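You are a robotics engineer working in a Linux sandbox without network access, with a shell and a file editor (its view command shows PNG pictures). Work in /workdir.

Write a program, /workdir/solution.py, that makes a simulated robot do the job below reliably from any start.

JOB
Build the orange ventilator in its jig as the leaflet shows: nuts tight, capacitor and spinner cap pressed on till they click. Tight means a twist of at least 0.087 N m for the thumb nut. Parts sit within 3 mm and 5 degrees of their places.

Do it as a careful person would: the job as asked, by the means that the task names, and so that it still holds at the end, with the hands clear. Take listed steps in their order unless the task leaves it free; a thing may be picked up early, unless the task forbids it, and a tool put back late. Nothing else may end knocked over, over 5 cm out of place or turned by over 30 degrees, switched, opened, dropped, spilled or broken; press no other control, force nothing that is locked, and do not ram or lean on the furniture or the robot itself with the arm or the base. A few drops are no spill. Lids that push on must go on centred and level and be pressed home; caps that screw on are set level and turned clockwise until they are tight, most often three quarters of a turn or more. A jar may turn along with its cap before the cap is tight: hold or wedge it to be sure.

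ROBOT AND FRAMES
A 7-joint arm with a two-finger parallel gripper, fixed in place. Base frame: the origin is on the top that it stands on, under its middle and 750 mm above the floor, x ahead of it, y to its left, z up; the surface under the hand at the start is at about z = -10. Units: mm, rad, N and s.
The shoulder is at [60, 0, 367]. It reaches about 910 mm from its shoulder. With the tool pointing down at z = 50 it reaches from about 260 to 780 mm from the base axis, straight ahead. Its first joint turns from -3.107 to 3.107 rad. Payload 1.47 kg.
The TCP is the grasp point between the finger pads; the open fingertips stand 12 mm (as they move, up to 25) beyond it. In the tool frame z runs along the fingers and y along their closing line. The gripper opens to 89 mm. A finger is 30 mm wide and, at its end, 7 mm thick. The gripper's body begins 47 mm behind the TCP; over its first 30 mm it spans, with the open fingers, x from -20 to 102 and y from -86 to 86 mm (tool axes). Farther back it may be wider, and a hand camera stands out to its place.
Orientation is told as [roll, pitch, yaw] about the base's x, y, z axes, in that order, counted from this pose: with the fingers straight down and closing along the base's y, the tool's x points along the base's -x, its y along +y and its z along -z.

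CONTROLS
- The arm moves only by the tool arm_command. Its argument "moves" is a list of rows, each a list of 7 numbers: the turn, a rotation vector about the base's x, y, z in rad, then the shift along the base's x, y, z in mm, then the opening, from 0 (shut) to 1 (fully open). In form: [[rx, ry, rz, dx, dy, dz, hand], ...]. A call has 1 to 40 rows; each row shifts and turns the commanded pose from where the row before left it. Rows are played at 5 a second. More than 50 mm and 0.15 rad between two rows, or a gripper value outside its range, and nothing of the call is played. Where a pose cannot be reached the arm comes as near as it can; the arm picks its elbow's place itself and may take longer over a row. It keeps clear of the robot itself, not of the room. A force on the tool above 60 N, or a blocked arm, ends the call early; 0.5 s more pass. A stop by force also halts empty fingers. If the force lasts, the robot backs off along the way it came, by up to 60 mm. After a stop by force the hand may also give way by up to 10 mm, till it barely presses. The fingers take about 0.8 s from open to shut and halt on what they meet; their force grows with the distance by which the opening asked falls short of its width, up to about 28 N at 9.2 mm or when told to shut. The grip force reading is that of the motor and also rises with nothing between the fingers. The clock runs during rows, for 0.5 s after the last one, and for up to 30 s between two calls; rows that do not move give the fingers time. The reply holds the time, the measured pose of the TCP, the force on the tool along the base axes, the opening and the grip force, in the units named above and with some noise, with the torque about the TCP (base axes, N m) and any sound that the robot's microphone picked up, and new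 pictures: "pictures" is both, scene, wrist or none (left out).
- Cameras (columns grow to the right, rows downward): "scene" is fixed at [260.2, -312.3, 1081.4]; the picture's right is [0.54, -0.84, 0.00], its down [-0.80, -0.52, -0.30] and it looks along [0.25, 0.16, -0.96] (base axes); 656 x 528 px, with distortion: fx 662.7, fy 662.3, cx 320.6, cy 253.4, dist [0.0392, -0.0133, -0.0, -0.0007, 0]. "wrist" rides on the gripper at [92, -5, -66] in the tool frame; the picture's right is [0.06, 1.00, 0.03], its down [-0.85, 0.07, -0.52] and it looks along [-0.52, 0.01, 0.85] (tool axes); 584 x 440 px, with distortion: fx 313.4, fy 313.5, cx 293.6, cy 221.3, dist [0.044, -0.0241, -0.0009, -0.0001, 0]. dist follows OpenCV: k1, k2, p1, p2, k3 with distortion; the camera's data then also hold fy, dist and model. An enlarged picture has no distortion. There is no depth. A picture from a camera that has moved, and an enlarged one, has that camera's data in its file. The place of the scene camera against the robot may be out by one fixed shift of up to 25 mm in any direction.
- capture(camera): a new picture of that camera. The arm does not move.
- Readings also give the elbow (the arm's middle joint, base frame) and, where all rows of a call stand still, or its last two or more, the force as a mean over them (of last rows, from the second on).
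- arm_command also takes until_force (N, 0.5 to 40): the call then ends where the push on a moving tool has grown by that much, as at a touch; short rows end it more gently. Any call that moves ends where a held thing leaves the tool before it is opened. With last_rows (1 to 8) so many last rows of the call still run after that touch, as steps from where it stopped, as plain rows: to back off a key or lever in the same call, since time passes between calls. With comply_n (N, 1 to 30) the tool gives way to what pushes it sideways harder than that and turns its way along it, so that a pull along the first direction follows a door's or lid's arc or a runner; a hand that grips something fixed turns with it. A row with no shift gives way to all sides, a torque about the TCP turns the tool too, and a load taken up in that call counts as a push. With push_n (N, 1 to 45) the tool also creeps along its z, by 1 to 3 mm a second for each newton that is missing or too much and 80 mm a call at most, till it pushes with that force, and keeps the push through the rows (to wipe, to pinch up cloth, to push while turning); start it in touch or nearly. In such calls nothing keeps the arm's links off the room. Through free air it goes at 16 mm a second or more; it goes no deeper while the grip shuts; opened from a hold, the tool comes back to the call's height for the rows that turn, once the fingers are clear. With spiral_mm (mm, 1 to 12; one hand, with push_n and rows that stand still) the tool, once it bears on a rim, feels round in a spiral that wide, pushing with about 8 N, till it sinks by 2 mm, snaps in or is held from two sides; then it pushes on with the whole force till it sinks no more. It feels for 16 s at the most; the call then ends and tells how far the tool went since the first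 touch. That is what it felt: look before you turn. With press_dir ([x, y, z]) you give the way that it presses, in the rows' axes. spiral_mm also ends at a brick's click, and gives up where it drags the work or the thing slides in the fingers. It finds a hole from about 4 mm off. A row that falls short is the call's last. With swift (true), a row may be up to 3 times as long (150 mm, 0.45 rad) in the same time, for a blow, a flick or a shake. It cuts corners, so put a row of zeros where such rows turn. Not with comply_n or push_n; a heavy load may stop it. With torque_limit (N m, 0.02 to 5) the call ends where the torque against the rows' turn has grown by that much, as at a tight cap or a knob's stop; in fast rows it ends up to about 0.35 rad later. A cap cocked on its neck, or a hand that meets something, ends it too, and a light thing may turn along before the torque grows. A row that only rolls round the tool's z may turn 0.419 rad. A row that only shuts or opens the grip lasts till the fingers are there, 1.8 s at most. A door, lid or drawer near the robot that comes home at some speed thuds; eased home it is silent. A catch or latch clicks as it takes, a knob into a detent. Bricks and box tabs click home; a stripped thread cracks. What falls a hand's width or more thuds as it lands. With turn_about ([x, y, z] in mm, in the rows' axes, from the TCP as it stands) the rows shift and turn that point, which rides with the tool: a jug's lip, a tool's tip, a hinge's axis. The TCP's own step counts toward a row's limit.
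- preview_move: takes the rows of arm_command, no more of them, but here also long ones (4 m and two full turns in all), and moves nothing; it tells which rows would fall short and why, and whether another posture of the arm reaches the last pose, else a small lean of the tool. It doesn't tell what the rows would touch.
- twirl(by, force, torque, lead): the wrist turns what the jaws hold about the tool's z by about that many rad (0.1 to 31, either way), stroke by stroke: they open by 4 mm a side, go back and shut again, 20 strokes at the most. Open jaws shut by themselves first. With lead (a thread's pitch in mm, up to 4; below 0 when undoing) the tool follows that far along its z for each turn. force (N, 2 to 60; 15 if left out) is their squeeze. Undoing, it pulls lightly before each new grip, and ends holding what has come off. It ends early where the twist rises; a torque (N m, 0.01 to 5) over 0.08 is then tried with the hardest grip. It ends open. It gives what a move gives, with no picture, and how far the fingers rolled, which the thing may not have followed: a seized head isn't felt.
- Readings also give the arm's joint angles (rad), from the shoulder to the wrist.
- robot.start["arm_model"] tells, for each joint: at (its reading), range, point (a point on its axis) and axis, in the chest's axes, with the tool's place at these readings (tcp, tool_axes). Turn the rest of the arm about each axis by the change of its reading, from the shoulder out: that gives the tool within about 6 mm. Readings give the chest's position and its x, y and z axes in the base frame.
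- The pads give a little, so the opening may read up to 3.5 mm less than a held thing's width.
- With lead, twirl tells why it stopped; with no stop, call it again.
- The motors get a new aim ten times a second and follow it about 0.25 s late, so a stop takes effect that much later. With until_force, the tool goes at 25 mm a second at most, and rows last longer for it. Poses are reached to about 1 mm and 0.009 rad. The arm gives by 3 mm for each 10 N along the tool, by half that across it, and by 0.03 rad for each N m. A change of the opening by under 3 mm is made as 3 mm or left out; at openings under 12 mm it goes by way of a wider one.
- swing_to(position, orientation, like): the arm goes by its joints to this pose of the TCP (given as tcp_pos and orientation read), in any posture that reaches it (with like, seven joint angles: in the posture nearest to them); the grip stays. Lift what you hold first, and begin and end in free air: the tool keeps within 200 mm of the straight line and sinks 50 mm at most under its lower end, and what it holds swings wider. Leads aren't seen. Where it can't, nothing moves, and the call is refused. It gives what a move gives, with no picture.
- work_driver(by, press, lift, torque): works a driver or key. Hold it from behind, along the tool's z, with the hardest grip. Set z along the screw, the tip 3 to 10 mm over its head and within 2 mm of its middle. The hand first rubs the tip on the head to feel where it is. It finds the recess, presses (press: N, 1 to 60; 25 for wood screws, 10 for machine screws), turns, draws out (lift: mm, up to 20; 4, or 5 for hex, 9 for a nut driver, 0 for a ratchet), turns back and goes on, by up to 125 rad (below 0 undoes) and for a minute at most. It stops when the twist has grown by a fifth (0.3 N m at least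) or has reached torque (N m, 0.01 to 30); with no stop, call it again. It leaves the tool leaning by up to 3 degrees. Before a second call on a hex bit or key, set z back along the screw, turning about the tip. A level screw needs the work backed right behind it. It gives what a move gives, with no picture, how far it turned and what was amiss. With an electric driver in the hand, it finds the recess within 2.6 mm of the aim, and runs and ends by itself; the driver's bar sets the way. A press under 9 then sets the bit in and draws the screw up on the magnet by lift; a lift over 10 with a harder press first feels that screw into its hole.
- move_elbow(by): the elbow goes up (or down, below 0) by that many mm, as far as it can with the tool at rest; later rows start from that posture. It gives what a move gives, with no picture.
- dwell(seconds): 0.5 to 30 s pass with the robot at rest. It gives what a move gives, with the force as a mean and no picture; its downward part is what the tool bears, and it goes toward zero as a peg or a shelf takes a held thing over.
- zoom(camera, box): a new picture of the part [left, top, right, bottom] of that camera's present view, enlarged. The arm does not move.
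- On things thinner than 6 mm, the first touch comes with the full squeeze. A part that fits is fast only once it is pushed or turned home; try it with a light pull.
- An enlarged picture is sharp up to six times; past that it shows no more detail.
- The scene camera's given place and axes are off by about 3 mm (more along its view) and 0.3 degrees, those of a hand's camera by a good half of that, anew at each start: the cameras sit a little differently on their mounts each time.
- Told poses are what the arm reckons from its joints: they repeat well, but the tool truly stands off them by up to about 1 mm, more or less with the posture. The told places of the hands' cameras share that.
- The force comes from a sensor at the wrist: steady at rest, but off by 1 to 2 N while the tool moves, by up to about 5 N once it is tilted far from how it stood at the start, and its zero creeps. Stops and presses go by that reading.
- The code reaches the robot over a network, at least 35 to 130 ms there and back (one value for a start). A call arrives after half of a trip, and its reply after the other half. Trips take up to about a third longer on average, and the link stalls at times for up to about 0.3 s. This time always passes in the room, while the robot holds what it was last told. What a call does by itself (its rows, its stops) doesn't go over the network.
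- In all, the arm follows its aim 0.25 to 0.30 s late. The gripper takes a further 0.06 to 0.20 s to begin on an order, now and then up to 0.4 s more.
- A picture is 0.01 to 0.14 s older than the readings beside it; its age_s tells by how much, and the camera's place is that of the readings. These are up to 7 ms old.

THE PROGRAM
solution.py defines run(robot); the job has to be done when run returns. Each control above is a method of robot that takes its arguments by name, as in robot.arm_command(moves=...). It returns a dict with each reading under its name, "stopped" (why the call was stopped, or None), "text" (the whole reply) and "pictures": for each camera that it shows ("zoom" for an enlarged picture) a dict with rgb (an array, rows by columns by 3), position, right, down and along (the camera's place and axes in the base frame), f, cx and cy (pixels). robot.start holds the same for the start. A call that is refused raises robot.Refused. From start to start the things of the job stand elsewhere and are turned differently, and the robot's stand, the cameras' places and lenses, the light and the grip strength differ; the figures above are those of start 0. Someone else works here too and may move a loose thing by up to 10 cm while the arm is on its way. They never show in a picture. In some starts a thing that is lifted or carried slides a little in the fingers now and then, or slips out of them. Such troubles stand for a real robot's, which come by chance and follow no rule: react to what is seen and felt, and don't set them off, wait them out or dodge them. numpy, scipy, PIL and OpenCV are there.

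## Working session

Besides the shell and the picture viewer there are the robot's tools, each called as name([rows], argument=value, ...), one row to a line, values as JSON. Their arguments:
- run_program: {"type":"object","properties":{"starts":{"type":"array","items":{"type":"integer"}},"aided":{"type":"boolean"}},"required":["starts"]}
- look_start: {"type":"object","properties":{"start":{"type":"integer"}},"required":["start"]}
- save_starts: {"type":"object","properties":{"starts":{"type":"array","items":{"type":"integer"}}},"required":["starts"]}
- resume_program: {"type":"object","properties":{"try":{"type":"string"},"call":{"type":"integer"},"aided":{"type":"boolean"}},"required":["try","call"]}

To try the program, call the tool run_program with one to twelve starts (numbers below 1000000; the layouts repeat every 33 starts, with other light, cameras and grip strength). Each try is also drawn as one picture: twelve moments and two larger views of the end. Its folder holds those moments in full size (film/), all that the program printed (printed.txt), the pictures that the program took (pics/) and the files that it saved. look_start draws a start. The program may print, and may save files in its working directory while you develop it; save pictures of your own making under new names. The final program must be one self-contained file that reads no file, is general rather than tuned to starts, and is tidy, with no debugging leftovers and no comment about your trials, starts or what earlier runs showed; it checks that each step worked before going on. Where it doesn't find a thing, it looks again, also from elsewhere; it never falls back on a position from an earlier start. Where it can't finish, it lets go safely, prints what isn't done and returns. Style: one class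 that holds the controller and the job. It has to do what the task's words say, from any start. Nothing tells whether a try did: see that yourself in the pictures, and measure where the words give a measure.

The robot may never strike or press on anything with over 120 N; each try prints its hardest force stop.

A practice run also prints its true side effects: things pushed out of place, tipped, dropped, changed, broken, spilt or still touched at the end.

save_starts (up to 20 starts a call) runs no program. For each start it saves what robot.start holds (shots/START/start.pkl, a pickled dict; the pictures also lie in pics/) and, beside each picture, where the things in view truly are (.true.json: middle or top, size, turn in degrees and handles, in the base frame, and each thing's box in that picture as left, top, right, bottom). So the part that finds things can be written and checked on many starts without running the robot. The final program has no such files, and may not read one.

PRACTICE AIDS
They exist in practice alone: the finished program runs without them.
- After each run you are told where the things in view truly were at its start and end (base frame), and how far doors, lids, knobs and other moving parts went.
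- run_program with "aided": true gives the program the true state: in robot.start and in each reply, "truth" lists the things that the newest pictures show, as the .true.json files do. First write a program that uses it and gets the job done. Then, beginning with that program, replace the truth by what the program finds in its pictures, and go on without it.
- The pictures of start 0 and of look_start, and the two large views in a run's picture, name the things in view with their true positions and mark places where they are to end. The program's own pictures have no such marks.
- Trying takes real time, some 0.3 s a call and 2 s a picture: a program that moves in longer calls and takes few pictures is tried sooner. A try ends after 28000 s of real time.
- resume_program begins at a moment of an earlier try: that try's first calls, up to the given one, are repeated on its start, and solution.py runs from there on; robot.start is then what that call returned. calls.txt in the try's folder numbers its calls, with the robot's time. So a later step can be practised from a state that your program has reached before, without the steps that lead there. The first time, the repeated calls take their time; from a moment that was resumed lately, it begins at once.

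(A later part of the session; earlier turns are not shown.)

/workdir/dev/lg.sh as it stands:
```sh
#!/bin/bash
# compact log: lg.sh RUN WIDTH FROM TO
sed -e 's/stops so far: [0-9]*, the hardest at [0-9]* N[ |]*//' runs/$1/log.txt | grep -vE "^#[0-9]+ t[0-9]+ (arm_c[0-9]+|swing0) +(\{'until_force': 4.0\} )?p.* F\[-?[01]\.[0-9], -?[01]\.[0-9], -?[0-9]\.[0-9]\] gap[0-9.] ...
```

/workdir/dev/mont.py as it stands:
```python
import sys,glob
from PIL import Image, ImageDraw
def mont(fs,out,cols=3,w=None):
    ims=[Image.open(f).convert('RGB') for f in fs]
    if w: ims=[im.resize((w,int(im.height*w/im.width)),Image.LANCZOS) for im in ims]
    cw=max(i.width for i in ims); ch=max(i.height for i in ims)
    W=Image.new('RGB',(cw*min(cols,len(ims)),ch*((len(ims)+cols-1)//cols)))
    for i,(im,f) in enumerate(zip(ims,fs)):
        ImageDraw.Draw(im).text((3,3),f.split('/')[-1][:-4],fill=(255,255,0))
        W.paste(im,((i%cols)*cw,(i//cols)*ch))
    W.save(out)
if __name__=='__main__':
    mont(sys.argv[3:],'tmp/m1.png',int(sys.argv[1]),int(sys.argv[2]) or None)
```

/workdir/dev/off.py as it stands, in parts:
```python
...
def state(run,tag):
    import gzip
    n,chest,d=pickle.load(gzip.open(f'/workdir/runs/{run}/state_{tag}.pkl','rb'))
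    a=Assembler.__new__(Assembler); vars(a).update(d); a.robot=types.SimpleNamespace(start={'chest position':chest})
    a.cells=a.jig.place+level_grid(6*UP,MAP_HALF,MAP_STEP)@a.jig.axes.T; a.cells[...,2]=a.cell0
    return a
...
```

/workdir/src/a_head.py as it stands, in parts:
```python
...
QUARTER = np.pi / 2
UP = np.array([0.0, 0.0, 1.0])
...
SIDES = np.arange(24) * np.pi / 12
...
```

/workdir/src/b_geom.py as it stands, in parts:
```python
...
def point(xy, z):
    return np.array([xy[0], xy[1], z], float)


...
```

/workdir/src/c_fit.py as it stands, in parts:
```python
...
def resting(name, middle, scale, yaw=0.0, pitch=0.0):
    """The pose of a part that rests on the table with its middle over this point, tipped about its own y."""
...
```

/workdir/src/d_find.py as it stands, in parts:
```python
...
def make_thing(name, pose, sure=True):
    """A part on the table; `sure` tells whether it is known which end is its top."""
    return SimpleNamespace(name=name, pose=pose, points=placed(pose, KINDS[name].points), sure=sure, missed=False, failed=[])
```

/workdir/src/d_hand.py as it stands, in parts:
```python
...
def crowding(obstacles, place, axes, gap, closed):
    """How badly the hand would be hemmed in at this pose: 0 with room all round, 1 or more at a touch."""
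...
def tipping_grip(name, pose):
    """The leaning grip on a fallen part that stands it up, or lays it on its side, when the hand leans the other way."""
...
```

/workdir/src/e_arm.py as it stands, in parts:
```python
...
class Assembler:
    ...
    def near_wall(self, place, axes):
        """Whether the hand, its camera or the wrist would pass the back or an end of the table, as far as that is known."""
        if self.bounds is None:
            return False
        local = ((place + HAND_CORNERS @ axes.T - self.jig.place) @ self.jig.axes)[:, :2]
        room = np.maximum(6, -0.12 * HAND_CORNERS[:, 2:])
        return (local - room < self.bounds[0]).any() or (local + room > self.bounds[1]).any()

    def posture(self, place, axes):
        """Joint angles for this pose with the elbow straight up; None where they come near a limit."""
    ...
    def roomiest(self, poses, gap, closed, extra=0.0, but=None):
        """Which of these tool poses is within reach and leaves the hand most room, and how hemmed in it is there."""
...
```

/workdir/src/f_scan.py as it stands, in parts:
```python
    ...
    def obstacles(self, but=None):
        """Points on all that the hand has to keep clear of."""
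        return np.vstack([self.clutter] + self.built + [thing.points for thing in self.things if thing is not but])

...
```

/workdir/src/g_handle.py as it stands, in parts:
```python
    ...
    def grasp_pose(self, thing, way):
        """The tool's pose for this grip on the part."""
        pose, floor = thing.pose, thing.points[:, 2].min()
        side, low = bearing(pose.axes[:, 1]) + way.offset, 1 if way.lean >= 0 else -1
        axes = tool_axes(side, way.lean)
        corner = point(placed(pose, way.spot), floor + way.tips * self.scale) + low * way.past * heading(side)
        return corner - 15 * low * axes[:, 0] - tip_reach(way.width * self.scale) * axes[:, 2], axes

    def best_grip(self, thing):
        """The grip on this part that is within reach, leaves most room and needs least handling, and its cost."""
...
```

```bash
cd /workdir && dev/lg.sh 047_start38 150 "STEP capacitor" "TROUBLE" | grep -v "^#\|None 0.00" | head -24; echo; dev/lg.sh 047_start48 140 "^#27[0-9] " "^#35[0-9] " | grep -v "^#\|None 0.00" | head -24
```

```text
== STEP capacitor capacitor
f110 measure capacitor m0.81 [1.21 1. 0. ] turn [0. 0. 0.4] T [-0.6 0.3 -0.1] tilt 90
f111 take capacitor m0.56 [ 0.21 -0.34 0. ] turn [-0. 0. 1.8] T [-1. 0.9 -0.1] tilt 90
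took capacitor off -180 lean 0.00 tips 2.0 pitch -1.5707963267948963 gap 24.1 held [ 0.4 -11.72 19.97]
f112 check_load capacitor m0.57 [-0.22 -0.29 -0.26] turn [ 0.4 0.7 -0. ] T [-1.4 0. 0.8] tilt 90
f113 measure capacitor m0.81 [-0.44 0.85 0. ] turn [ 0. 0. -1.6] T [-0.1 -0.8 -0. ] tilt 90
f114 take capacitor m0.39 [0.77 0.73 0. ] turn [ 0. 0. -0.4] T [ 0.1 -1.7 -0. ] tilt 90
took capacitor off -90 lean 0.00 tips 2.0 pitch -1.5707963267948963 gap 33.1 held [12.91 -0.25 18.95]
f115 check_load capacitor m0.68 [ 0.31 -0.15 0.29] turn [ 1.1 -0.6 0. ] T [-0.4 -2.1 0.8] tilt 90
f116 measure capacitor m0.77 [-0.72 -0.27 0. ] turn [0. 0. 0.2] T [-0.1 -0.4 0.1] tilt 90
f117 take capacitor m0.56 [0.89 0.64 0. ] turn [-0. 0. -0.2] T [ 0. -2.1 0.1] tilt 90
took capacitor off -90 lean 0.00 tips 2.0 pitch -1.5707963267948963 gap 33.1 held [12.31 -0.32 19.37]
f118 check_load capacitor m0.77 [-0.03 -0.02 0.23] turn [ 1.3 -0.7 -0. ] T [-0.3 -1.9 0.9] tilt 90
f119 measure capacitor m0.78 [-0.14 -0.45 0. ] T [-0.7 -1.3 0. ] tilt 90
f120 take capacitor m0.59 [0.53 0.44 0. ] turn [ 0. 0. -0.1] T [-1.2 -1.8 0. ] tilt 90
took capacitor off -90 lean 0.00 tips 2.0 pitch -1.5707963267948963 gap 33.1 held [12.03 0.58 19.11]
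f121 check_load capacitor m0.78 [ 0.02 -0.07 0.77] turn [ 1.1 -0.6 0. ] T [-1.3 -1.4 -0.8] tilt 90
f122 measure capacitor m0.88 [-1.2 -0.54 0. ] turn [0. 0. 0.1] T [-0.6 -1.2 0. ] tilt 90
f123 take capacitor m0.61 [0.61 0.53 0. ] turn [0. 0. 0.1] T [-1.3 -1.8 0. ] tilt 90
took capacitor off -90 lean 0.00 tips 2.0 pitch -1.5707963267948963 gap 33.1 held [12.01 0.71 19.27]
f124 check_load capacitor m0.82 [-0.29 0.11 0.09] turn [ 1.1 -0.6 -0. ] T [-0.9 -1.4 0.4] tilt 90
f125 measure capacitor m0.88 [-0.57 -0.21 0. ] turn [ 0. 0. -0.1] T [-0.2 -1.5 0. ] tilt 90
f126 take capacitor m0.60 [0.48 0.85 0. ] turn [0. 0. 0.1] T [-0.8 -1.5 0. ] tilt 90
took capacitor off -90 lean 0.00 tips 2.0 pitch -1.5707963267948963 gap 33.1 held [12.83 0.46 19.22]

id size 14 -> cap 0.85
f29 measure cap m0.73 [-0.76 -0.86 0. ] 
f30 take cap m0.48 [0.13 0.03 0. ] 
took cap off 120 lean 0.17 tips 4.7 pitch 3.141592653589793 gap 28.4 held [-14.13 -0.02 11.2 ]
f31 check_load cap m0.62 [ 0.03 0.08 -0.32] 
f32 measure cap m0.74 [-0.01 0.33 0. ] 
f33 take cap m0.56 [-0.03 0.3 0. ] 
took cap off -90 lean -0.96 tips 1.5 pitch -1.5707963267948966 gap 28.1 held [ 4.85 -0.15 17.1 ]
f34 check_load cap m0.66 [-0.14 -0.68 -0.09] turn [-0.4 0.2 0. ] 
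f35 measure cap m0.92 [-0.32 -2.6 1.69] turn [ -89.1 -155.4 -17. ] 
f36 measure cap m0.74 [ 0.02 -0.1 -0. ] turn [ 0. 0. -0.3] 
f37 take cap m0.57 [0. 0.04 0. ] turn [ 0. -0. 0.3] 
took cap off 90 lean 0.00 tips 4.7 pitch 1.76 gap 28.1 held [ 9.04 0.17 13.87]
f38 check_load cap m0.56 [-0.04 0.12 0.14] turn [-0.6 0.4 -0. ] 
f39 measure cap m0.78 [ 0.16 -0.77 -0. ] turn [-0. -0. -0.6] 
f40 take cap m0.54 [-0.4 0.2 0. ] turn [-0. 0. 0.2] 
took cap off 90 lean 0.00 tips 4.7 pitch 1.76 gap 28.1 held [ 8.65 -0.11 13.67]
```

```bash
cd /workdir && grep -E "measure|check_load" runs/047_start38/log.txt | sed -n '/f110/,/f125/p' | cut -c1-70; grep -E "measure" runs/047_start48/log.txt | sed -n '/f29/,/f51/p' | cut -c1-60; python3 - <<'P'
exec(open('/workdir/dev/off.py').read())
a=state('047_start38',0); a.robot.preview_move=lambda **k:{'text':''}
a.things=[t for t in a.things if t.name!='capacitor']
print(a.bounds)
for p in ((344,219),(350,-454)):
  for yaw in SIDES[::2]:
    th=make_thing('capacitor',resting('capacitor',point(p,a.table),a.scale,yaw,-QUARTER)); w=tipping_grip('capacitor',th.pose); pl,ax=a.grasp_pose(th,w)
    b,c=a.best_grip(th)
    print(p,round(yaw,2),'wall',a.near_wall(pl,ax),'post',[a.posture(pl+r*UP,ax) is not None for r in (0,70)],'crowd',round(crowding(a.obstacles(),pl,ax,46,34),2),round(a.roomiest([(pl,ax)],46,34)[1],2),'best',round(b.lean,2),round(c,2))
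P
```

```text
  f110 measure capacitor m0.81 at [276.72 -80.21   3.11] moved [1.21 1
  f112 check_load capacitor m0.57 at [350.86 230.44  20.27] moved [-0.
  f113 measure capacitor m0.81 at [349.84 232.1    3.03] moved [-0.44 
  f115 check_load capacitor m0.68 at [350.12 230.27  21.42] moved [ 0.
  f116 measure capacitor m0.77 at [349.86 230.65   2.93] moved [-0.72 
  f118 check_load capacitor m0.77 at [350.11 231.13  21.43] moved [-0.
  f119 measure capacitor m0.78 at [350.5  230.54   2.99] moved [-0.14 
  f121 check_load capacitor m0.78 at [350.03 231.53  22.06] moved [ 0.
  f122 measure capacitor m0.88 at [349.47 230.44   2.99] moved [-1.2  
  f124 check_load capacitor m0.82 at [349.68 231.59  20.88] moved [-0.
  f125 measure capacitor m0.88 at [350.04 230.78   2.98] moved [-0.57 
  f29 measure cap m0.73 at [536.89 143.2   21.5 ] moved [-0.
  f32 measure cap m0.74 at [271.13 339.94  21.49] moved [-0.
  f35 measure cap m0.92 at [305.98 392.38  14.73] moved [-0.
  f36 measure cap m0.74 at [306.   392.28  14.73] moved [ 0.
  f39 measure cap m0.78 at [275.71 346.6   14.83] moved [ 0.
  f42 measure cap m0.73 at [276.15 347.26  14.8 ] moved [ 0.
  f45 measure cap m0.74 at [275.33 347.75  14.81] moved [-0.
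  f48 measure cap m0.76 at [275.88 347.96  14.76] moved [0.3
  f51 measure cap m0.77 at [273.65 345.5   14.76] moved [-0.
(array([-370., -610.]), array([ inf, 640.]))
(344, 219) 0.0 wall True post [False, False] crowd 1.38 inf best 0.0 0.6
(344, 219) 0.52 wall False post [False, False] crowd 1.07 inf best 0.0 0.6
(344, 219) 1.05 wall False post [False, False] crowd 2.47 inf best 0.0 0.6
(344, 219) 1.57 wall False post [False, False] crowd 3.61 inf best 0.0 0.6
(344, 219) 2.09 wall False post [True, True] crowd 4.32 4.34 best 0.0 0.6
(344, 219) 2.62 wall False post [True, True] crowd 1.77 1.81 best 0.0 0.6
(344, 219) 3.14 wall True post [False, False] crowd 8.25 inf best 0.0 0.6
(344, 219) 3.67 wall True post [False, False] crowd 0.0 inf best 0.0 0.6
(344, 219) 4.19 wall True post [False, False] crowd 0.0 inf best 0.0 0.6
(344, 219) 4.71 wall True post [False, False] crowd 0.0 inf best 0.0 0.6
(344, 219) 5.24 wall True post [False, False] crowd 0.0 inf best 0.0 0.6
(344, 219) 5.76 wall True post [False, False] crowd 0.0 inf best 0.0 0.6
(350, -454) 0.0 wall False post [True, True] crowd 0.0 0.01 best -0.96 0.01
(350, -454) 0.52 wall False post [True, True] crowd 0.0 0.02 best -0.96 0.02
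(350, -454) 1.05 wall False post [True, True] crowd 0.0 0.04 best -0.96 0.04
(350, -454) 1.57 wall False post [False, False] crowd 0.0 inf best 0.0 0.6
(350, -454) 2.09 wall False post [False, False] crowd 0.0 inf best 0.0 0.6
(350, -454) 2.62 wall False post [False, False] crowd 0.0 inf best 0.0 0.6
(350, -454) 3.14 wall False post [True, True] crowd 0.0 0.05 best -0.96 0.05
(350, -454) 3.67 wall False post [True, True] crowd 0.0 0.03 best -0.96 0.03
(350, -454) 4.19 wall False post [True, True] crowd 0.0 0.01 best -0.96 0.01
(350, -454) 4.71 wall False post [False, False] crowd 0.0 inf best 0.0 0.6
(350, -454) 5.24 wall False post [True, True] crowd 0.0 0.0 best -0.96 0.0
(350, -454) 5.76 wall False post [False, False] crowd 0.0 inf best 0.0 0.6
```

```bash
cd /workdir && dev/lg.sh 047_start48 140 "^#73[4-9] " "^#82[0-9] " | grep -v "None 0.00\|uf8.0\|preview" | head -34
```

```text
id size 5 -> grommet 0.83
f112 measure grommet m0.83 [-0.14 -0.82 -0. ] turn [ 0. -0. 1.6] T [ 0.2 0.6 -0.6] tilt 90
#749 t1477 c6 {uf3.0} p[519.5,144.6,26.6] e[0.2,0.7,-0.1] F[0.4,-0.4,0.1] gap26.5 
f113 take grommet m0.57 [-0.17 0.22 0. ] turn [-0. -0. -0.7] T [-0.7 0.4 -0.6] tilt 90
took grommet off 90 lean 0.00 tips 2.3 pitch 1.5707963267948963 gap 13.2 held [-4.66 -0.11 21.12]
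f114 check_load grommet m0.68 [-0.18 -0.16 0.05] T [-0.5 1.1 0. ] tilt 90
#758 t1504 c8 {uf2.5} p[486.4,137.1,26.7] e[-0.1,0.0,5.0] F[0.1,-0.6,0.6] gap13.2 st 8: F
f115 measure grommet m0.84 [0.2 0.49 0. ] turn [-0. 0. 0.6] T [-0.5 0.4 -0.6] tilt 90
#766 t1519 c5 {uf3.0} p[467.9,154.0,26.4] e[0.4,-0.1,-0.9] F[1.0,-0.6,0.3] gap26.5 
f116 take grommet m0.64 [-0.18 -0.02 0. ] turn [-0. 0. 0.6] T [-0.2 0.4 -0.6] tilt 90
took grommet off 90 lean -0.96 tips 1.5 pitch 0.0 gap 13.2 held [-5.11 -0.36 29.33]
f117 check_load grommet m0.72 [-0.86 0.26 -0.16] T [ 0.6 -0.4 -0.3]
#775 t1540 c8 {uf2.5} p[364.3,208.2,28.2] e[0.1,-0.9,13.1] F[-0.7,-0.6,0.7] gap13.2 st 4: F
f118 measure grommet m0.90 [ -8.11 -15.11 6.82] turn [-93.7 -18.9 -58.6] T [-1.4 -0.2 -0.7] tilt 90
f119 measure grommet m0.86 [-0.57 -0.1 0. ] turn [ 0. 0. -0.2] T [-0.9 -0.1 -0.7] tilt 90
#787 t1566 c5 {uf3.0} p[341.5,212.9,26.8] e[0.6,0.8,0.0] F[0.5,-0.5,0.4] gap26.5 
f120 take grommet m0.54 [0.47 0.42 0. ] turn [ 0. -0. 1.2] T [-1.2 -0.5 -0.7] tilt 90
took grommet off -90 lean 0.00 tips 2.3 pitch 1.5707963267948963 gap 13.2 held [-5.02 0.03 21.02]
f121 check_load grommet m0.62 [-0.02 -0.01 -0.24] turn [ 0.1 0. -0. ] T [-1.2 0.4 0.2] tilt 90
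#796 t1594 c8 {uf2.5} p[347.6,223.3,26.5] e[-0.0,0.4,4.7] F[0.6,-0.5,0.7] gap13.2 st 8: F
f122 measure grommet m0.87 [-0.43 0.95 0. ] turn [ 0. 0. -1.3] T [-1. 0. -0.5] tilt 90
#805 t1614 c5 {uf3.0} p[356.0,211.6,27.3] e[0.3,0.9,0.1] F[-0.9,0.1,-0.1] gap26.5 
f123 take grommet m0.51 [-0.29 -0.03 0. ] T [0.3 1. 0.5] tilt 90
took grommet off 90 lean -0.96 tips 1.5 pitch 0.0 gap 13.2 held [-6.24 -0.98 28.95]
f124 check_load grommet m0.43 [-1. 0.49 0.03] T [ 1.2 1.2 -0.4] tilt 179
#815 t1637 c8 {uf2.5} p[329.1,233.9,28.2] e[-0.3,0.8,14.3] F[0.8,-0.1,1.2] gap13.2 q3=0.4 st 4: F
```

```bash
cd /workdir && grep -E "^#77[4-8] |^#81[4-8] " runs/047_start48/log.txt | cut -c1-150; r=runs/047_start48; python3 dev/mont.py 5 300 $r/f{116,117,118,123,124}.jpg;  dev/lg.sh 047_start38 140 "STEP grommet" "STEP cap" | grep -v "None 0.00\|uf8.0\|preview" | tail -12; dev/lg.sh 047_start48 140 "^#16[0-9] " "^#25[5-9] " | grep -v "None 0.00\|uf8.0\|preview" | tail -22
```

```text
#774 t1539 arm_c2  p[364.1, 209.4, 32.4] e[-0.1,0.3,0.3] r[-3,-1,3] F[-0.8, -0.3, 0.0] gap13.2 gf27.3 q3=-0.1 
#775 t1540 arm_c8 {'until_force': 2.5} p[364.3, 208.2, 28.2] e[0.1,-0.9,13.1] r[-3,-1,3] F[-0.7, -0.6, 0.7] gap13.2 gf27.8 q3=-0.1 stopped in row 4: t
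#776 t1542 arm_c1  p[364.3, 208.2, 28.3] e[0.0,0.0,0.1] r[-3,-1,3] F[-1.0, -0.5, 0.7] gap21.3 gf0.1 q3=-0.1 
#777 t1543 arm_c3  p[363.6, 208.8, 53.1] e[-0.7,0.6,-0.2] r[-3,-1,3] F[-0.4, -0.4, -0.1] gap21.3 gf0.1 q3=-0.1 
#778 t1547 arm_c3  p[363.8, 208.5, 163.6] e[0.2,-0.3,0.4] r[-3,-3,2] F[-0.3, -0.7, -0.2] gap54.3 gf0.2 q3=-0.2 
#814 t1636 arm_c2  p[329.7, 232.6, 30.9] e[0.3,-0.5,-0.0] r[0,-1,-1] F[1.4, -0.2, 0.5] gap13.2 gf27.9 q3=0.4 
#815 t1637 arm_c8 {'until_force': 2.5} p[329.1, 233.9, 28.2] e[-0.3,0.8,14.3] r[1,-2,0] F[0.8, -0.1, 1.2] gap13.2 gf27.9 q3=0.4 stopped in row 4: the 
#816 t1639 arm_c1  p[329.2, 233.7, 28.3] e[0.1,-0.2,0.1] r[1,-2,0] F[1.5, -0.3, 0.9] gap21.3 gf0.1 q3=0.4 
#817 t1640 arm_c3  p[328.6, 232.8, 52.3] e[-0.6,-0.9,-1.0] r[0,-1,-1] F[1.2, -0.4, 0.5] gap21.3 gf0.1 q3=0.4 
#818 t1643 arm_c3  p[328.4, 233.4, 164.0] e[-0.2,0.6,1.1] r[3,-1,0] F[1.5, 0.1, 0.6] gap54.3 gf0.0 q3=0.5 
#339 t619 c5 {uf3.0} p[305.3,-368.8,22.0] e[-0.2,-0.2,0.1] F[-0.4,-0.3,0.1] gap20.9 
f41 take grommet m0.77 [0.98 0.27 0. ] turn [ 0. 0. -0.3] T [-1.5 -0.7 -0.5] tilt 90
took grommet off -180 lean 0.00 tips 1.5 pitch 1.5707963267948963 gap 9.4 held [ 1.17 4.48 20.73]
f42 check_load grommet m0.75 [-0.07 0.05 -0.87] T [-1.1 -0.8 0.4] tilt 90
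#346 t632 c8 {uf2.5} p[302.6,-370.1,22.3] e[-0.3,-0.1,4.2] F[-0.4,-0.1,0.4] gap9.4 st 8: F
f43 measure grommet m0.89 [-0.44 -1.2 0. ] turn [0. 0. 0.5] T [-1.5 0.5 -0.6] tilt 90
#354 t648 c5 {uf3.0} p[295.2,-356.9,38.3] e[-0.1,0.0,14.8] F[0.9,-1.6,0.1] gap25.9 out of reach,approached as far as the arm can: row 3 (row
!! TROUBLE the fingers did not close on the grommet
f44 measure grommet m0.82 [-0.03 -0.42 0. ] turn [ 0. 0. -0.2] T [-1.4 0.9 -0.6] tilt 90
#366 t674 c5 {uf3.0} p[295.0,-357.9,41.2] e[-0.3,-0.6,17.7] F[0.8,-1.4,0.2] gap25.9 out of reach,approached as far as the arm can: row 2 (ro
!! TROUBLE the fingers did not close on the grommet
== STEP cap cap
scan_jig [(array([-27.,79.,18.]),np.float64(0.64),2)]
f19 measure nut m0.73 [-5.13 -8.43 0. ] turn [0. 0. 0.3] T [ 6.4 6.1 -10.3] tilt 90
f20 measure nut m0.74 [-0.38 -0.56 -0. ] T [ 6.8 6.7 -10.3] tilt 90
#201 t360 c6 {uf3.0} p[543.3,134.0,39.7] e[0.8,-0.2,-0.0] F[-0.1,0.0,0.3] gap28.9 
!! TROUBLE the fingers did not close on the nut
f21 measure nut m0.75 [1.11 0.72 0. ] turn [0. 0. 0.2] T [ 5.7 6. -10.3] tilt 90
#213 t384 c6 {uf3.0} p[545.9,137.3,37.5] e[-0.1,0.2,-0.6] F[0.0,-0.1,0.2] gap28.9 
!! TROUBLE the fingers did not close on the nut
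f22 measure nut m0.75 [ 0.06 -1.31 -0. ] turn [ 0. -0. 1.4] T [ 6.8 7.2 -10.3] tilt 90
#224 t406 c6 {uf3.0} p[544.1,134.1,39.1] e[0.3,0.6,-0.6] F[0.1,-0.1,0.3] gap28.9 
!! TROUBLE the fingers did not close on the nut
f23 measure nut m0.77 [ 6.65 6.2 -0. ] T [ 0.2 1. -10.3] tilt 90
f24 measure nut m0.71 [-5.84 -5.94 0. ] turn [ 0. -0. 0.2] T [ 6. 6.9 -10.3] tilt 90
f25 measure nut m0.75 [5.92 5.96 0. ] turn [-0. -0. -0.2] T [ 0.1 1. -10.3] tilt 90
```

View /workdir/tmp/m1.png

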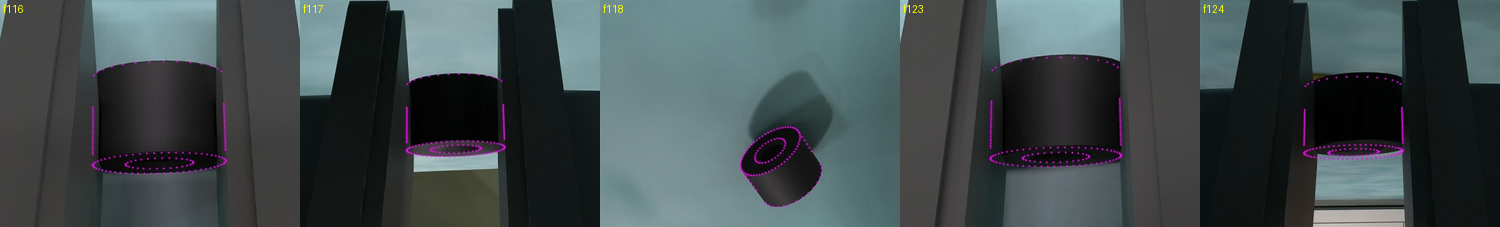

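```bash
cd /workdir && grep "^#354 " runs/047_start38/log.txt | cut -c130-500; dev/lg.sh 047_start49 250 "STEP cap" "STEP nut" | grep -v "None 0.00\|preview" | sed -n '7,16p'; grep -E "scan_jig|-> cap|measure cap" runs/047_start49/log.txt | cut -c1-130 | head -12; grep -B1 "nut slipped" runs/047_start49/log.txt | head -2 | cut -c1-100;  echo; grep -E "scan_jig|-> cap|measure cap|TROUBLE" runs/047_start41/log.txt | cut -c1-130 | head -14; echo; grep -E "scan_jig|-> spacer|TROUBLE" runs/047_start36/log.txt | tail -8| cut -c1-130
```

```text
 out of reach, approached as far as the arm can: row 3 (row 3: the arm would meet the robot's body; short by 4.0 mm and 0.0 rad)
took cap off -60 lean 0.00 tips 2.5 pitch None gap 27.2 held [ 0.46 0.21 27.47]
#79 t118 c9 {uf8.0} p[381.3,295.1,80.1] e[0.3,-1.0,-0.6] F[-0.5,0.2,-0.2] gap27.2 q3=-0.8 
#85 t132 c2 {uf8.0} p[352.7,273.0,288.0] e[0.0,0.0,-0.3] F[-0.6,0.2,-0.3] gap88.7 
id size 15 -> cap 0.92
#95 t142 c6 {uf8.0} p[522.7,294.0,248.3] e[0.1,-0.3,-0.0] F[-0.1,0.0,0.3] gap88.7 
#99 t155 c24 {uf8.0} p[526.6,310.5,202.3] e[0.7,-0.2,120.3] F[-1.0,0.4,0.8] gap66.9 st 12: F
!! TROUBLE the arm did not get where it was sent
#103 t167 c7 {uf8.0} p[522.1,294.4,247.5] e[-0.5,0.1,-0.8] F[-0.6,0.1,0.1] gap88.7 
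#107 t181 c24 {uf8.0} p[526.1,309.7,201.0] e[0.2,-1.0,119.0] F[-0.2,-0.1,0.2] gap66.9 st 12: F
!! TROUBLE the arm did not get where it was sent
  id size 14 at [396.79 246.68] -> cap 0.93
  id size 15 at [255.44 231.81] -> capacitor 0.94
  f4 measure cap m0.96 at [397.21 243.29  -5.67] moved [-0.08  0.55  0.  ] turn [ 0.  0. -0.] s0.979 
  id size 15 at [551.99 318.19] -> cap 0.92
  id size 14 at [ 711.06 -365.49] -> cap 0.68
  f14 measure cap m0.69 at [ 711.6  -365.79   -5.67] moved [0.02 0.28 0.  ] turn [0. 0. 0.] s0.958 
  f15 measure cap m0.62 at [553.97 317.81   8.21] moved [ 3.02  0.36 13.87] turn [ 125.2    4.4 -125.2] s0.967 
  f16 measure cap m0.70 at [553.89 318.49   8.21] moved [-0.09  0.68  0.  ] turn [0.  0.  5.1] s0.963 
  f17 measure cap m0.76 at [546.18 316.77  16.4 ] moved [-7.7  -1.71  8.2 ] turn [122.5   9.8 122.5] s0.976 
  f18 measure cap m0.73 at [546.23 317.07  16.4 ] moved [0.05 0.29 0.  ] turn [ 0.  0. -0.] s0.977 
  f21 measure cap m0.71 at [387.73 388.21  16.14] moved [1.56 1.58 0.  ] turn [ 0.  0. -0.] s0.979 
  f24 measure cap m0.82 at [382.58 368.     9.83] moved [-0.99  1.76  1.65] turn [-90.2 154.8 -17. ] s0.979 
#166 t339 arm_c17  p[432.9, -393.2, 153.9] e[2.9,-1.9,0.1] r[0,2,747] F[-0.3, 0.0, 0.0] gap0.0 gf22.
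  !! TROUBLE the nut slipped out of the fingers

  id size 16 at [458.61  81.37] -> capacitor 0.89
  id size 15 at [532.74 321.21] -> cap 0.91
  f4 measure cap m0.96 at [532.57 320.22  -7.17] moved [-1.02 -0.45  0.  ] turn [ 0.  0. -0.] s1.050 
  id size 15 at [639.15 -23.03] -> cap 0.78
  f6 measure cap m0.48 at [625.22 -31.97  -7.25] moved [-14.75  -7.78 -14.67] turn [-110.   -30.2  110. ] s1.079 
  f7 measure cap m0.41 at [622.   -26.12   7.84] moved [-3.22  5.85 15.09] turn [ 2.1 90.  -2.1] s1.095 
  !! TROUBLE the cap is not where it was
  id size 15 at [639.15 -23.03] -> cap 0.69
  f8 measure cap m0.53 at [635.87 -26.13  15.4 ] moved [-4.02 -2.34  7.98] turn [ 27.9 -53.3  -5.4] s1.063 
  f9 measure cap m0.51 at [634.98 -27.51  15.4 ] moved [-0.89 -1.38  0.  ] turn [ -0.    0.  -17.7] s1.044 
  f10 measure cap m0.68 at [635.31 -27.66  15.4 ] moved [ 0.33 -0.14  0.  ] turn [-0.  -0.  -2.9] s1.057 
  !! TROUBLE the fingers met something over the cap
  f11 measure cap m0.43 at [633.03 -26.91  -7.43] moved [ -2.29   0.75 -22.83] turn [-172.9   -6.9   46.2] s1.064 
  !! TROUBLE the cap is not where it was

  id size 7 at [ 623.47 -310.04] -> spacer 0.80
  !! TROUBLE the spacer slipped out of the fingers
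  id size 8 at [176.15 396.9 ] -> spacer 0.82
  !! TROUBLE the spacer is out of reach
  id size 7 at [176.34 394.07] -> spacer 0.74
  !! TROUBLE the spacer is out of reach
  id size 7 at [176.15 396.9 ] -> spacer 0.65
  !! TROUBLE the spacer is out of reach
```

```bash
cd /workdir && r=runs/047_start41; q=runs/047_start49; p=runs/047_start33; grep -E "measure cap" $p/log.txt | cut -c1-28 | head -16 | tr '\n' ' '; python3 dev/mont.py 6 250 $r/f0{06,07,08,10,11}.jpg $q/f0{14,15,16,17,18,21,24}.jpg $p/f0{07,08,11,12,15,16}.jpg; python3 - <<'P'
exec(open('/workdir/dev/off.py').read())
for run,p in (('047_start36',(176,397)),('047_start49',(552,318)),('047_start49',(433,-393))):
    a=state(run,0); print(((point(p,0)-a.jig.place)@a.jig.axes)[:2], ((a.cells[a.bare]-a.jig.place)@a.jig.axes)[:,0].max())
P
```

```text
  f4 measure cap m0.96 at [    f6 measure cap m0.54 at [    f7 measure cap m0.62 at [    f8 measure cap m0.62 at [    f11 measure cap m0.45 at [   f12 measure cap m0.56 at [   f13 measure cap m0.45 at [   f14 measure cap m0.49 at [   f15 measure cap m0.46 at [   f16 measure cap m0.49 at [   f17 measure cap m0.48 at [   f20 measure cap m0.64 at [   f21 measure cap m0.33 at [   f22 measure cap m0.50 at [   f23 measure cap m0.61 at [   f24 measure cap m0.59 at [ [-147.98 -592.18] 409.9999999999999
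[-323.87 -245.86] 411.99999999999994
[265.16 169.73] 411.99999999999994
```

View /workdir/tmp/m1.png

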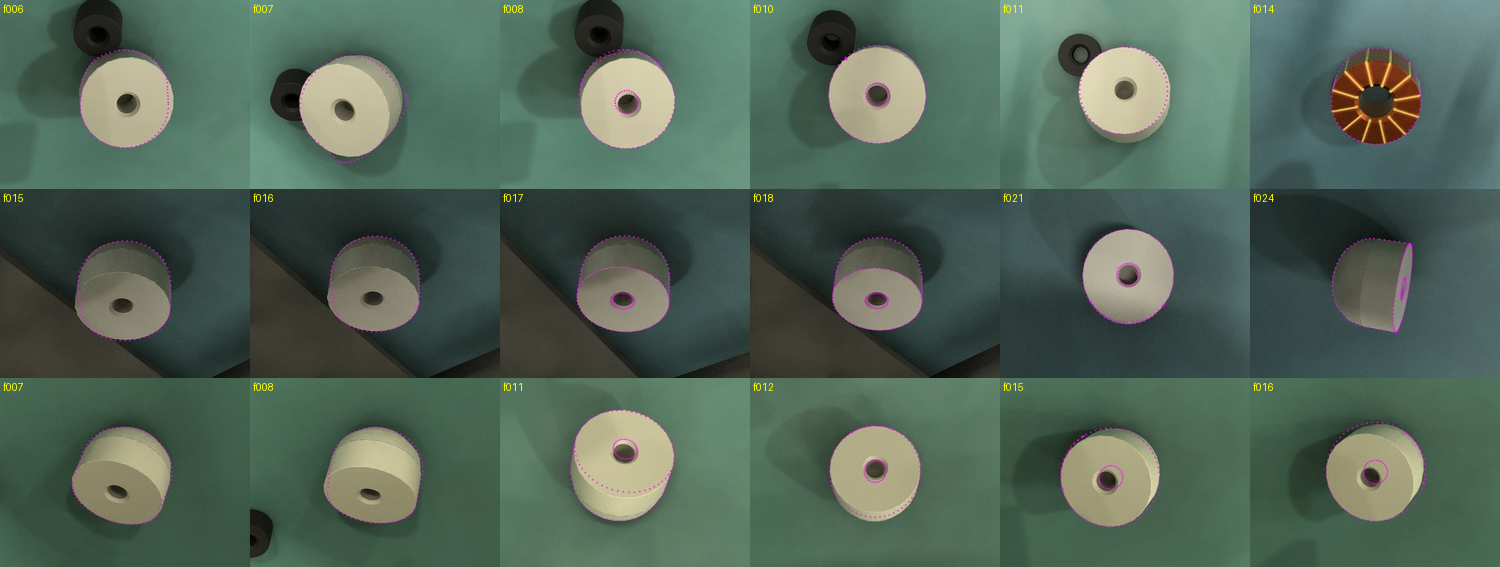

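```bash
cd /workdir && ls src dev && wc -l src/*.py && cat src/g_handle.py
```

```text
dev:
base.py
build.sh
dry.py
e1.py
ed.py
feat.py
harness.py
lg.sh
meas.py
mont.py
mtest.py
off.py
old_handle.py
replay.py
sum.sh
t1.py
t2.py
t3.py
t_collect.py
t_rot.py
t_scan.py
util.py

src:
a_head.py
b_geom.py
c_fit.py
d_find.py
d_hand.py
e_arm.py
f_scan.py
g_handle.py
h_job.py
   30 src/a_head.py
  128 src/b_geom.py
  384 src/c_fit.py
  193 src/d_find.py
  130 src/d_hand.py
  282 src/e_arm.py
  186 src/f_scan.py
  223 src/g_handle.py
  149 src/h_job.py
 1705 total

    # ------------------------------------------------------------ taking parts

    def grasp_pose(self, thing, way):
        """The tool's pose for this grip on the part."""
        pose, floor = thing.pose, thing.points[:, 2].min()
        side, low = bearing(pose.axes[:, 1]) + way.offset, 1 if way.lean >= 0 else -1
        axes = tool_axes(side, way.lean)
        corner = point(placed(pose, way.spot), floor + way.tips * self.scale) + low * way.past * heading(side)
        return corner - 15 * low * axes[:, 0] - tip_reach(way.width * self.scale) * axes[:, 2], axes

    def best_grip(self, thing):
        """The grip on this part that is within reach, leaves most room and needs least handling, and its cost."""
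        best, least = None, np.inf
        ways = grips(thing.name, thing.pose)
        for width in {way.width for way in ways}:
            alike = [way for way in ways if way.width == width]
            extra = np.array([way.cost + 0.5 * sum(np.exp(-abs(wrap(way.offset - bad.offset)) - abs(way.lean - bad.lean))
                                                   for bad in thing.failed) for way in alike])
            index, cost = self.roomiest([self.grasp_pose(thing, way) for way in alike],
                                        min(FULL_GAP, width * self.scale + 12), width * self.scale, extra, thing)
            if cost < least:
                best, least = alike[index], cost
        return best, least

    def view_of(self, outline, pose, margin):
        return self.close_up(placed(pose, outline((self.wrist_view().eye - pose.place) @ pose.axes / pose.scale)[:, :3]), margin)

    def measure(self, thing):
        """Finds a part's pose anew from close by; tells whether it lies as it was thought to."""
        part, was = KINDS[thing.name], thing.pose
        view = self.view_of(part.outline, was, 14)
        others = neighbours(thing.name, was)
        if thing.name in TUMBLES:
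            others = guesses(view, thing.name, footing(thing.name, was), was.scale, True, 10)
        pose = refit(view, part.outline, was, others, freedom(across=3, yaw=0.1, scale=0.02), search=10)
        if pose.match - off_colour(thing.name, view, pose, self.table_tone) < part.enough - 0.19:
            self.dismiss(thing)
            raise Trouble(f"the {thing.name} is not where it was")
        if thing.name == "nut":
            pose = read_collar(view, pose)
        if not thing.sure:
            pose, thing.sure = read_label(view, pose)
        pose.match = max(pose.match, was.match)
        thing.pose, thing.points, thing.missed = pose, placed(pose, part.points), False
        return apart(pose.place, was.place) < 6 and angle_between(pose.axes, was.axes) < 0.18

    def grip(self, opening):
        self.opening = opening
        self.play(self.still(1))

    def lower(self, place, force, step=5.0, aside=0.0):
        """Goes down to the place slowly, from straight over it or from `aside` of that; tells whether it met something."""
        rows = self.rows_to(point(place + aside, self.tcp[2] - 1), self.aim_axes) + self.rows_to(place, self.aim_axes, step)
        return self.play(rows, until_force=force)

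    def take(self, thing):
        """Picks a part up off the table; gives the grip that it is held by."""
        part = KINDS[thing.name]
        for _ in range(4):
            way = self.best_grip(thing)[0]
            if way is None:
                self.dismiss(thing)
                raise Trouble(f"the {thing.name} is out of reach")
            place, axes = self.grasp_pose(thing, way)
            width, aside = way.width * self.scale, way.aside * heading(side_of(axes))
            rise = (np.ptp(thing.points[:, 2]) - way.tips + 8) * UP + aside
            self.opening = min(FULL_GAP, width + 40)
            thing.failed.append(way)
            self.travel(place + rise + 30 * UP, axes)
            if self.measure(thing):
                break
            thing.failed.pop()
        else:
            raise Trouble(f"the {thing.name} was not made out")
        place, axes = self.grasp_pose(thing, way)
        self.opening = min(FULL_GAP, width + 12)
        met = self.play(self.rows_to(place + rise, axes, 10.0) + self.still(1), until_force=4.0)
        if met or self.lower(place, 3.0, aside=aside) and self.tcp[2] > place[2] + 2.5:
            raise Trouble(f"the fingers met something over the {thing.name}")
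        self.grip(0.0)
        if not width - 4.5 < self.gap < width + 2:
            raise Trouble(f"the fingers did not close on the {thing.name}")
        pose = refit(self.view_of(part.outline, thing.pose, 6), part.outline, thing.pose, neighbours(thing.name, thing.pose),
                     freedom(across=1, yaw=0.03, scale=0.01))
        self.things = [other for other in self.things if other is not thing]
        self.held = SimpleNamespace(name=thing.name, gap=self.gap, up=self.axes[2],
                                    pitch=0.0 if way.pitch is None else pitch_of(pose.axes))
        self.hold(pose)
        self.move(self.aim + 15 * UP + aside, step=8.0, rest=0)
        return way

    # ------------------------------------------------------------ a part in the hand

    def hold(self, pose):
        """Notes the held part's pose in the tool's frame."""
        self.held.place, self.held.axes = (pose.place - self.tcp) @ self.axes, self.axes.T @ pose.axes
        self.held.scale = pose.scale

    def held_pose(self):
        held = self.held
        return SimpleNamespace(place=self.tcp + self.axes @ held.place, axes=self.axes @ held.axes, scale=held.scale, match=0.0)

    def tool_for(self, pose):
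        """The tool's pose that gives the held part this pose."""
        axes = pose.axes @ self.held.axes.T
        return pose.place - axes @ self.held.place, axes

    def check_load(self):
        """Looks how the part has slid or swung in the fingers; tells whether it is still turned as it was."""
        name, pose = self.held.name, self.held_pose()
        pinch = self.tcp + (tip_reach(self.gap) - 4) * self.axes[:, 2]
        view = self.view_of(KINDS[name].outline, pose, 10)
        seen = slipped(view, name, pose, pinch, self.axes, self.axes @ self.held.up)
        if seen.match > 0.3 + 0.3 * min(angle_between(seen.axes, pose.axes), 0.5):
            self.hold(seen)
        return angle_between(self.held_pose().axes, pose.axes) < 0.1

    def bring(self, pose):
        """Takes the held part to this pose, anew where it turns out to have swung in the fingers."""
        for _ in range(3):
            self.travel(*self.tool_for(pose))
            if self.check_load():
                break

    def let_go(self, rise=25.0):
        gap, self.held = self.held.gap, None
        self.grip(min(FULL_GAP, gap + 8))
        self.move(self.aim + rise * UP, step=10.0, rest=0)

    def set_down(self, pitch):
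        """Puts the held part on a free spot of the table, tipped by this much, where it is easy to take again."""
        name, best, least = self.held.name, None, np.inf
        yaw = bearing(self.held_pose().axes[:, 1]) - QUARTER
        for spot in self.free_spots(KINDS[name].radius)[:3]:
            poses = [resting(name, spot, self.held.scale, yaw + turned, pitch) for turned in SIDES[::2]]
            unlike = poses if name in ("rotor", "capacitor") or abs(pitch) > 0.5 else poses[:1]
            extra = 0.02 * np.abs(wrap(SIDES[::2])) + [min(self.best_grip(make_thing(name, pose))[1], 9) for pose in unlike]
            index, cost = self.roomiest([self.tool_for(pose) for pose in poses], self.gap + 8, self.gap, extra)
            if cost < least - 0.1:
                best, least = poses[index], cost
        if best is None:
            raise Trouble(f"there is no room to put the {name} down", final=True)
        self.bring(shifted(best, np.r_[18 * UP, 0, 0, 0, 0]))
        place, axes = self.tool_for(best)
        self.move(place + 12 * UP, axes)
        self.lower(place - 5 * UP, 2.5, step=2.5)
        best.match, self.last_met[name] = 1.5, best.place
        self.things.append(make_thing(name, best, sure=name != "capacitor"))
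        self.let_go()

    def likeliest(self, name):
        """The part of this kind to go for: one that was just handled, else the most clearly seen."""
        if not self.named(name):
            self.search(name)
        return max(self.named(name), key=lambda thing: thing.pose.match - 0.3 * thing.missed - 0.2 * len(thing.failed))

    def spot(self, name):
        """Looks anew at the table round a part of this kind, and gives the one to go for."""
        self.last_met[name] = self.likeliest(name).pose.place
        self.scan(self.last_met[name], 360, sought=name)
        return self.likeliest(name)

    def fetch(self, name):
        """Takes a part of this kind in a grip that it can be put in with, after standing it up or moving it if need be."""
        self.spot(name)
        for _ in range(6):
            way = self.take(self.likeliest(name))
            if way.pitch is None:
                return
            self.set_down(way.pitch)
        raise Trouble(f"the {name} could not be taken as it has to be")

    # ------------------------------------------------------------ putting parts in

    def foot_height(self):
        return (self.held_pose().place[2] - self.table) / self.scale

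    def seated(self, step, height, yaw=0.0):
        """The pose of a part at this height over its seat, turned so against the jig."""
        return make_pose(placed(self.jig, point(step.place, height)), bearing(self.jig.axes[:, 0]) + yaw, self.scale)

    def sight_seat(self, step):
        """Puts the jig's pose right by what shows of the seat from here; the shell has some play in the jig."""
        mark = shifted(self.jig, np.r_[step.lift * self.scale * UP, 0, 0, 0, 0])
        play = freedom(across=1.5, yaw=0.015 if step.mark is studs_outline else 0.0)
        seen = fit([self.view_of(step.mark, mark, 6)], step.mark, mark, play, (7, 5, 3, 2), search=3)
        if seen.match > 0.33:
            self.jig.place, self.jig.axes = self.jig.place + seen.place - mark.place, seen.axes

    def lift_out(self, step):
        self.move(self.aim + (step.entry + 18 - self.foot_height()) * self.scale * UP, step=8)

    def put(self, step):
        """Lowers the held part into its seat, trying round about where it lands on a rim; gives its turn against the jig."""
        yaws = step.yaws or SIDES + bearing(self.held_pose().axes[:, 1]) - QUARTER - side_of(self.axes)
        end = step.home + step.drop
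        deep_enough = step.entry - 7 if step.snug else end + 2.3
        index = self.roomiest([self.tool_for(self.seated(step, end, yaw)) for yaw in yaws], self.gap + 8, self.gap)[0]
        if index is None:
            raise Trouble(f"the {step.name} cannot be put in with this grip")
        yaw = yaws[index]
        self.bring(self.seated(step, step.entry + 18, yaw))
        self.sight_seat(step)
        self.move(*self.tool_for(self.seated(step, step.entry + 4, yaw)), step=10, rest=2)
        for k, (aside, turned) in enumerate(PROBES):
            if step.hidden and k % 8 == 1:
                self.lift_out(step)
                self.check_load()
            place, axes = self.tool_for(self.seated(step, end - (0 if step.drop else 5), yaw + turned))
            if k:
                self.move(self.aim + 4 * UP, axes, rest=0)
            self.lower(place + aside, step.force, step=2.5)
            if step.snug and end + 2.3 < self.foot_height() < step.entry - 3.5:
                self.lower(point(self.tcp, place[2]), 20.0, step=2.5)
            if k == 1 and not step.hidden and self.foot_height() > deep_enough:
                self.check_load()
            if self.foot_height() < deep_enough:
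                if KINDS[step.name].radius < 50 or self.check_load() and self.foot_height() < deep_enough + 1.5:
                    return yaw
                break
        self.lift_out(step)
        raise Trouble(f"the {step.name} does not go into its seat")
```

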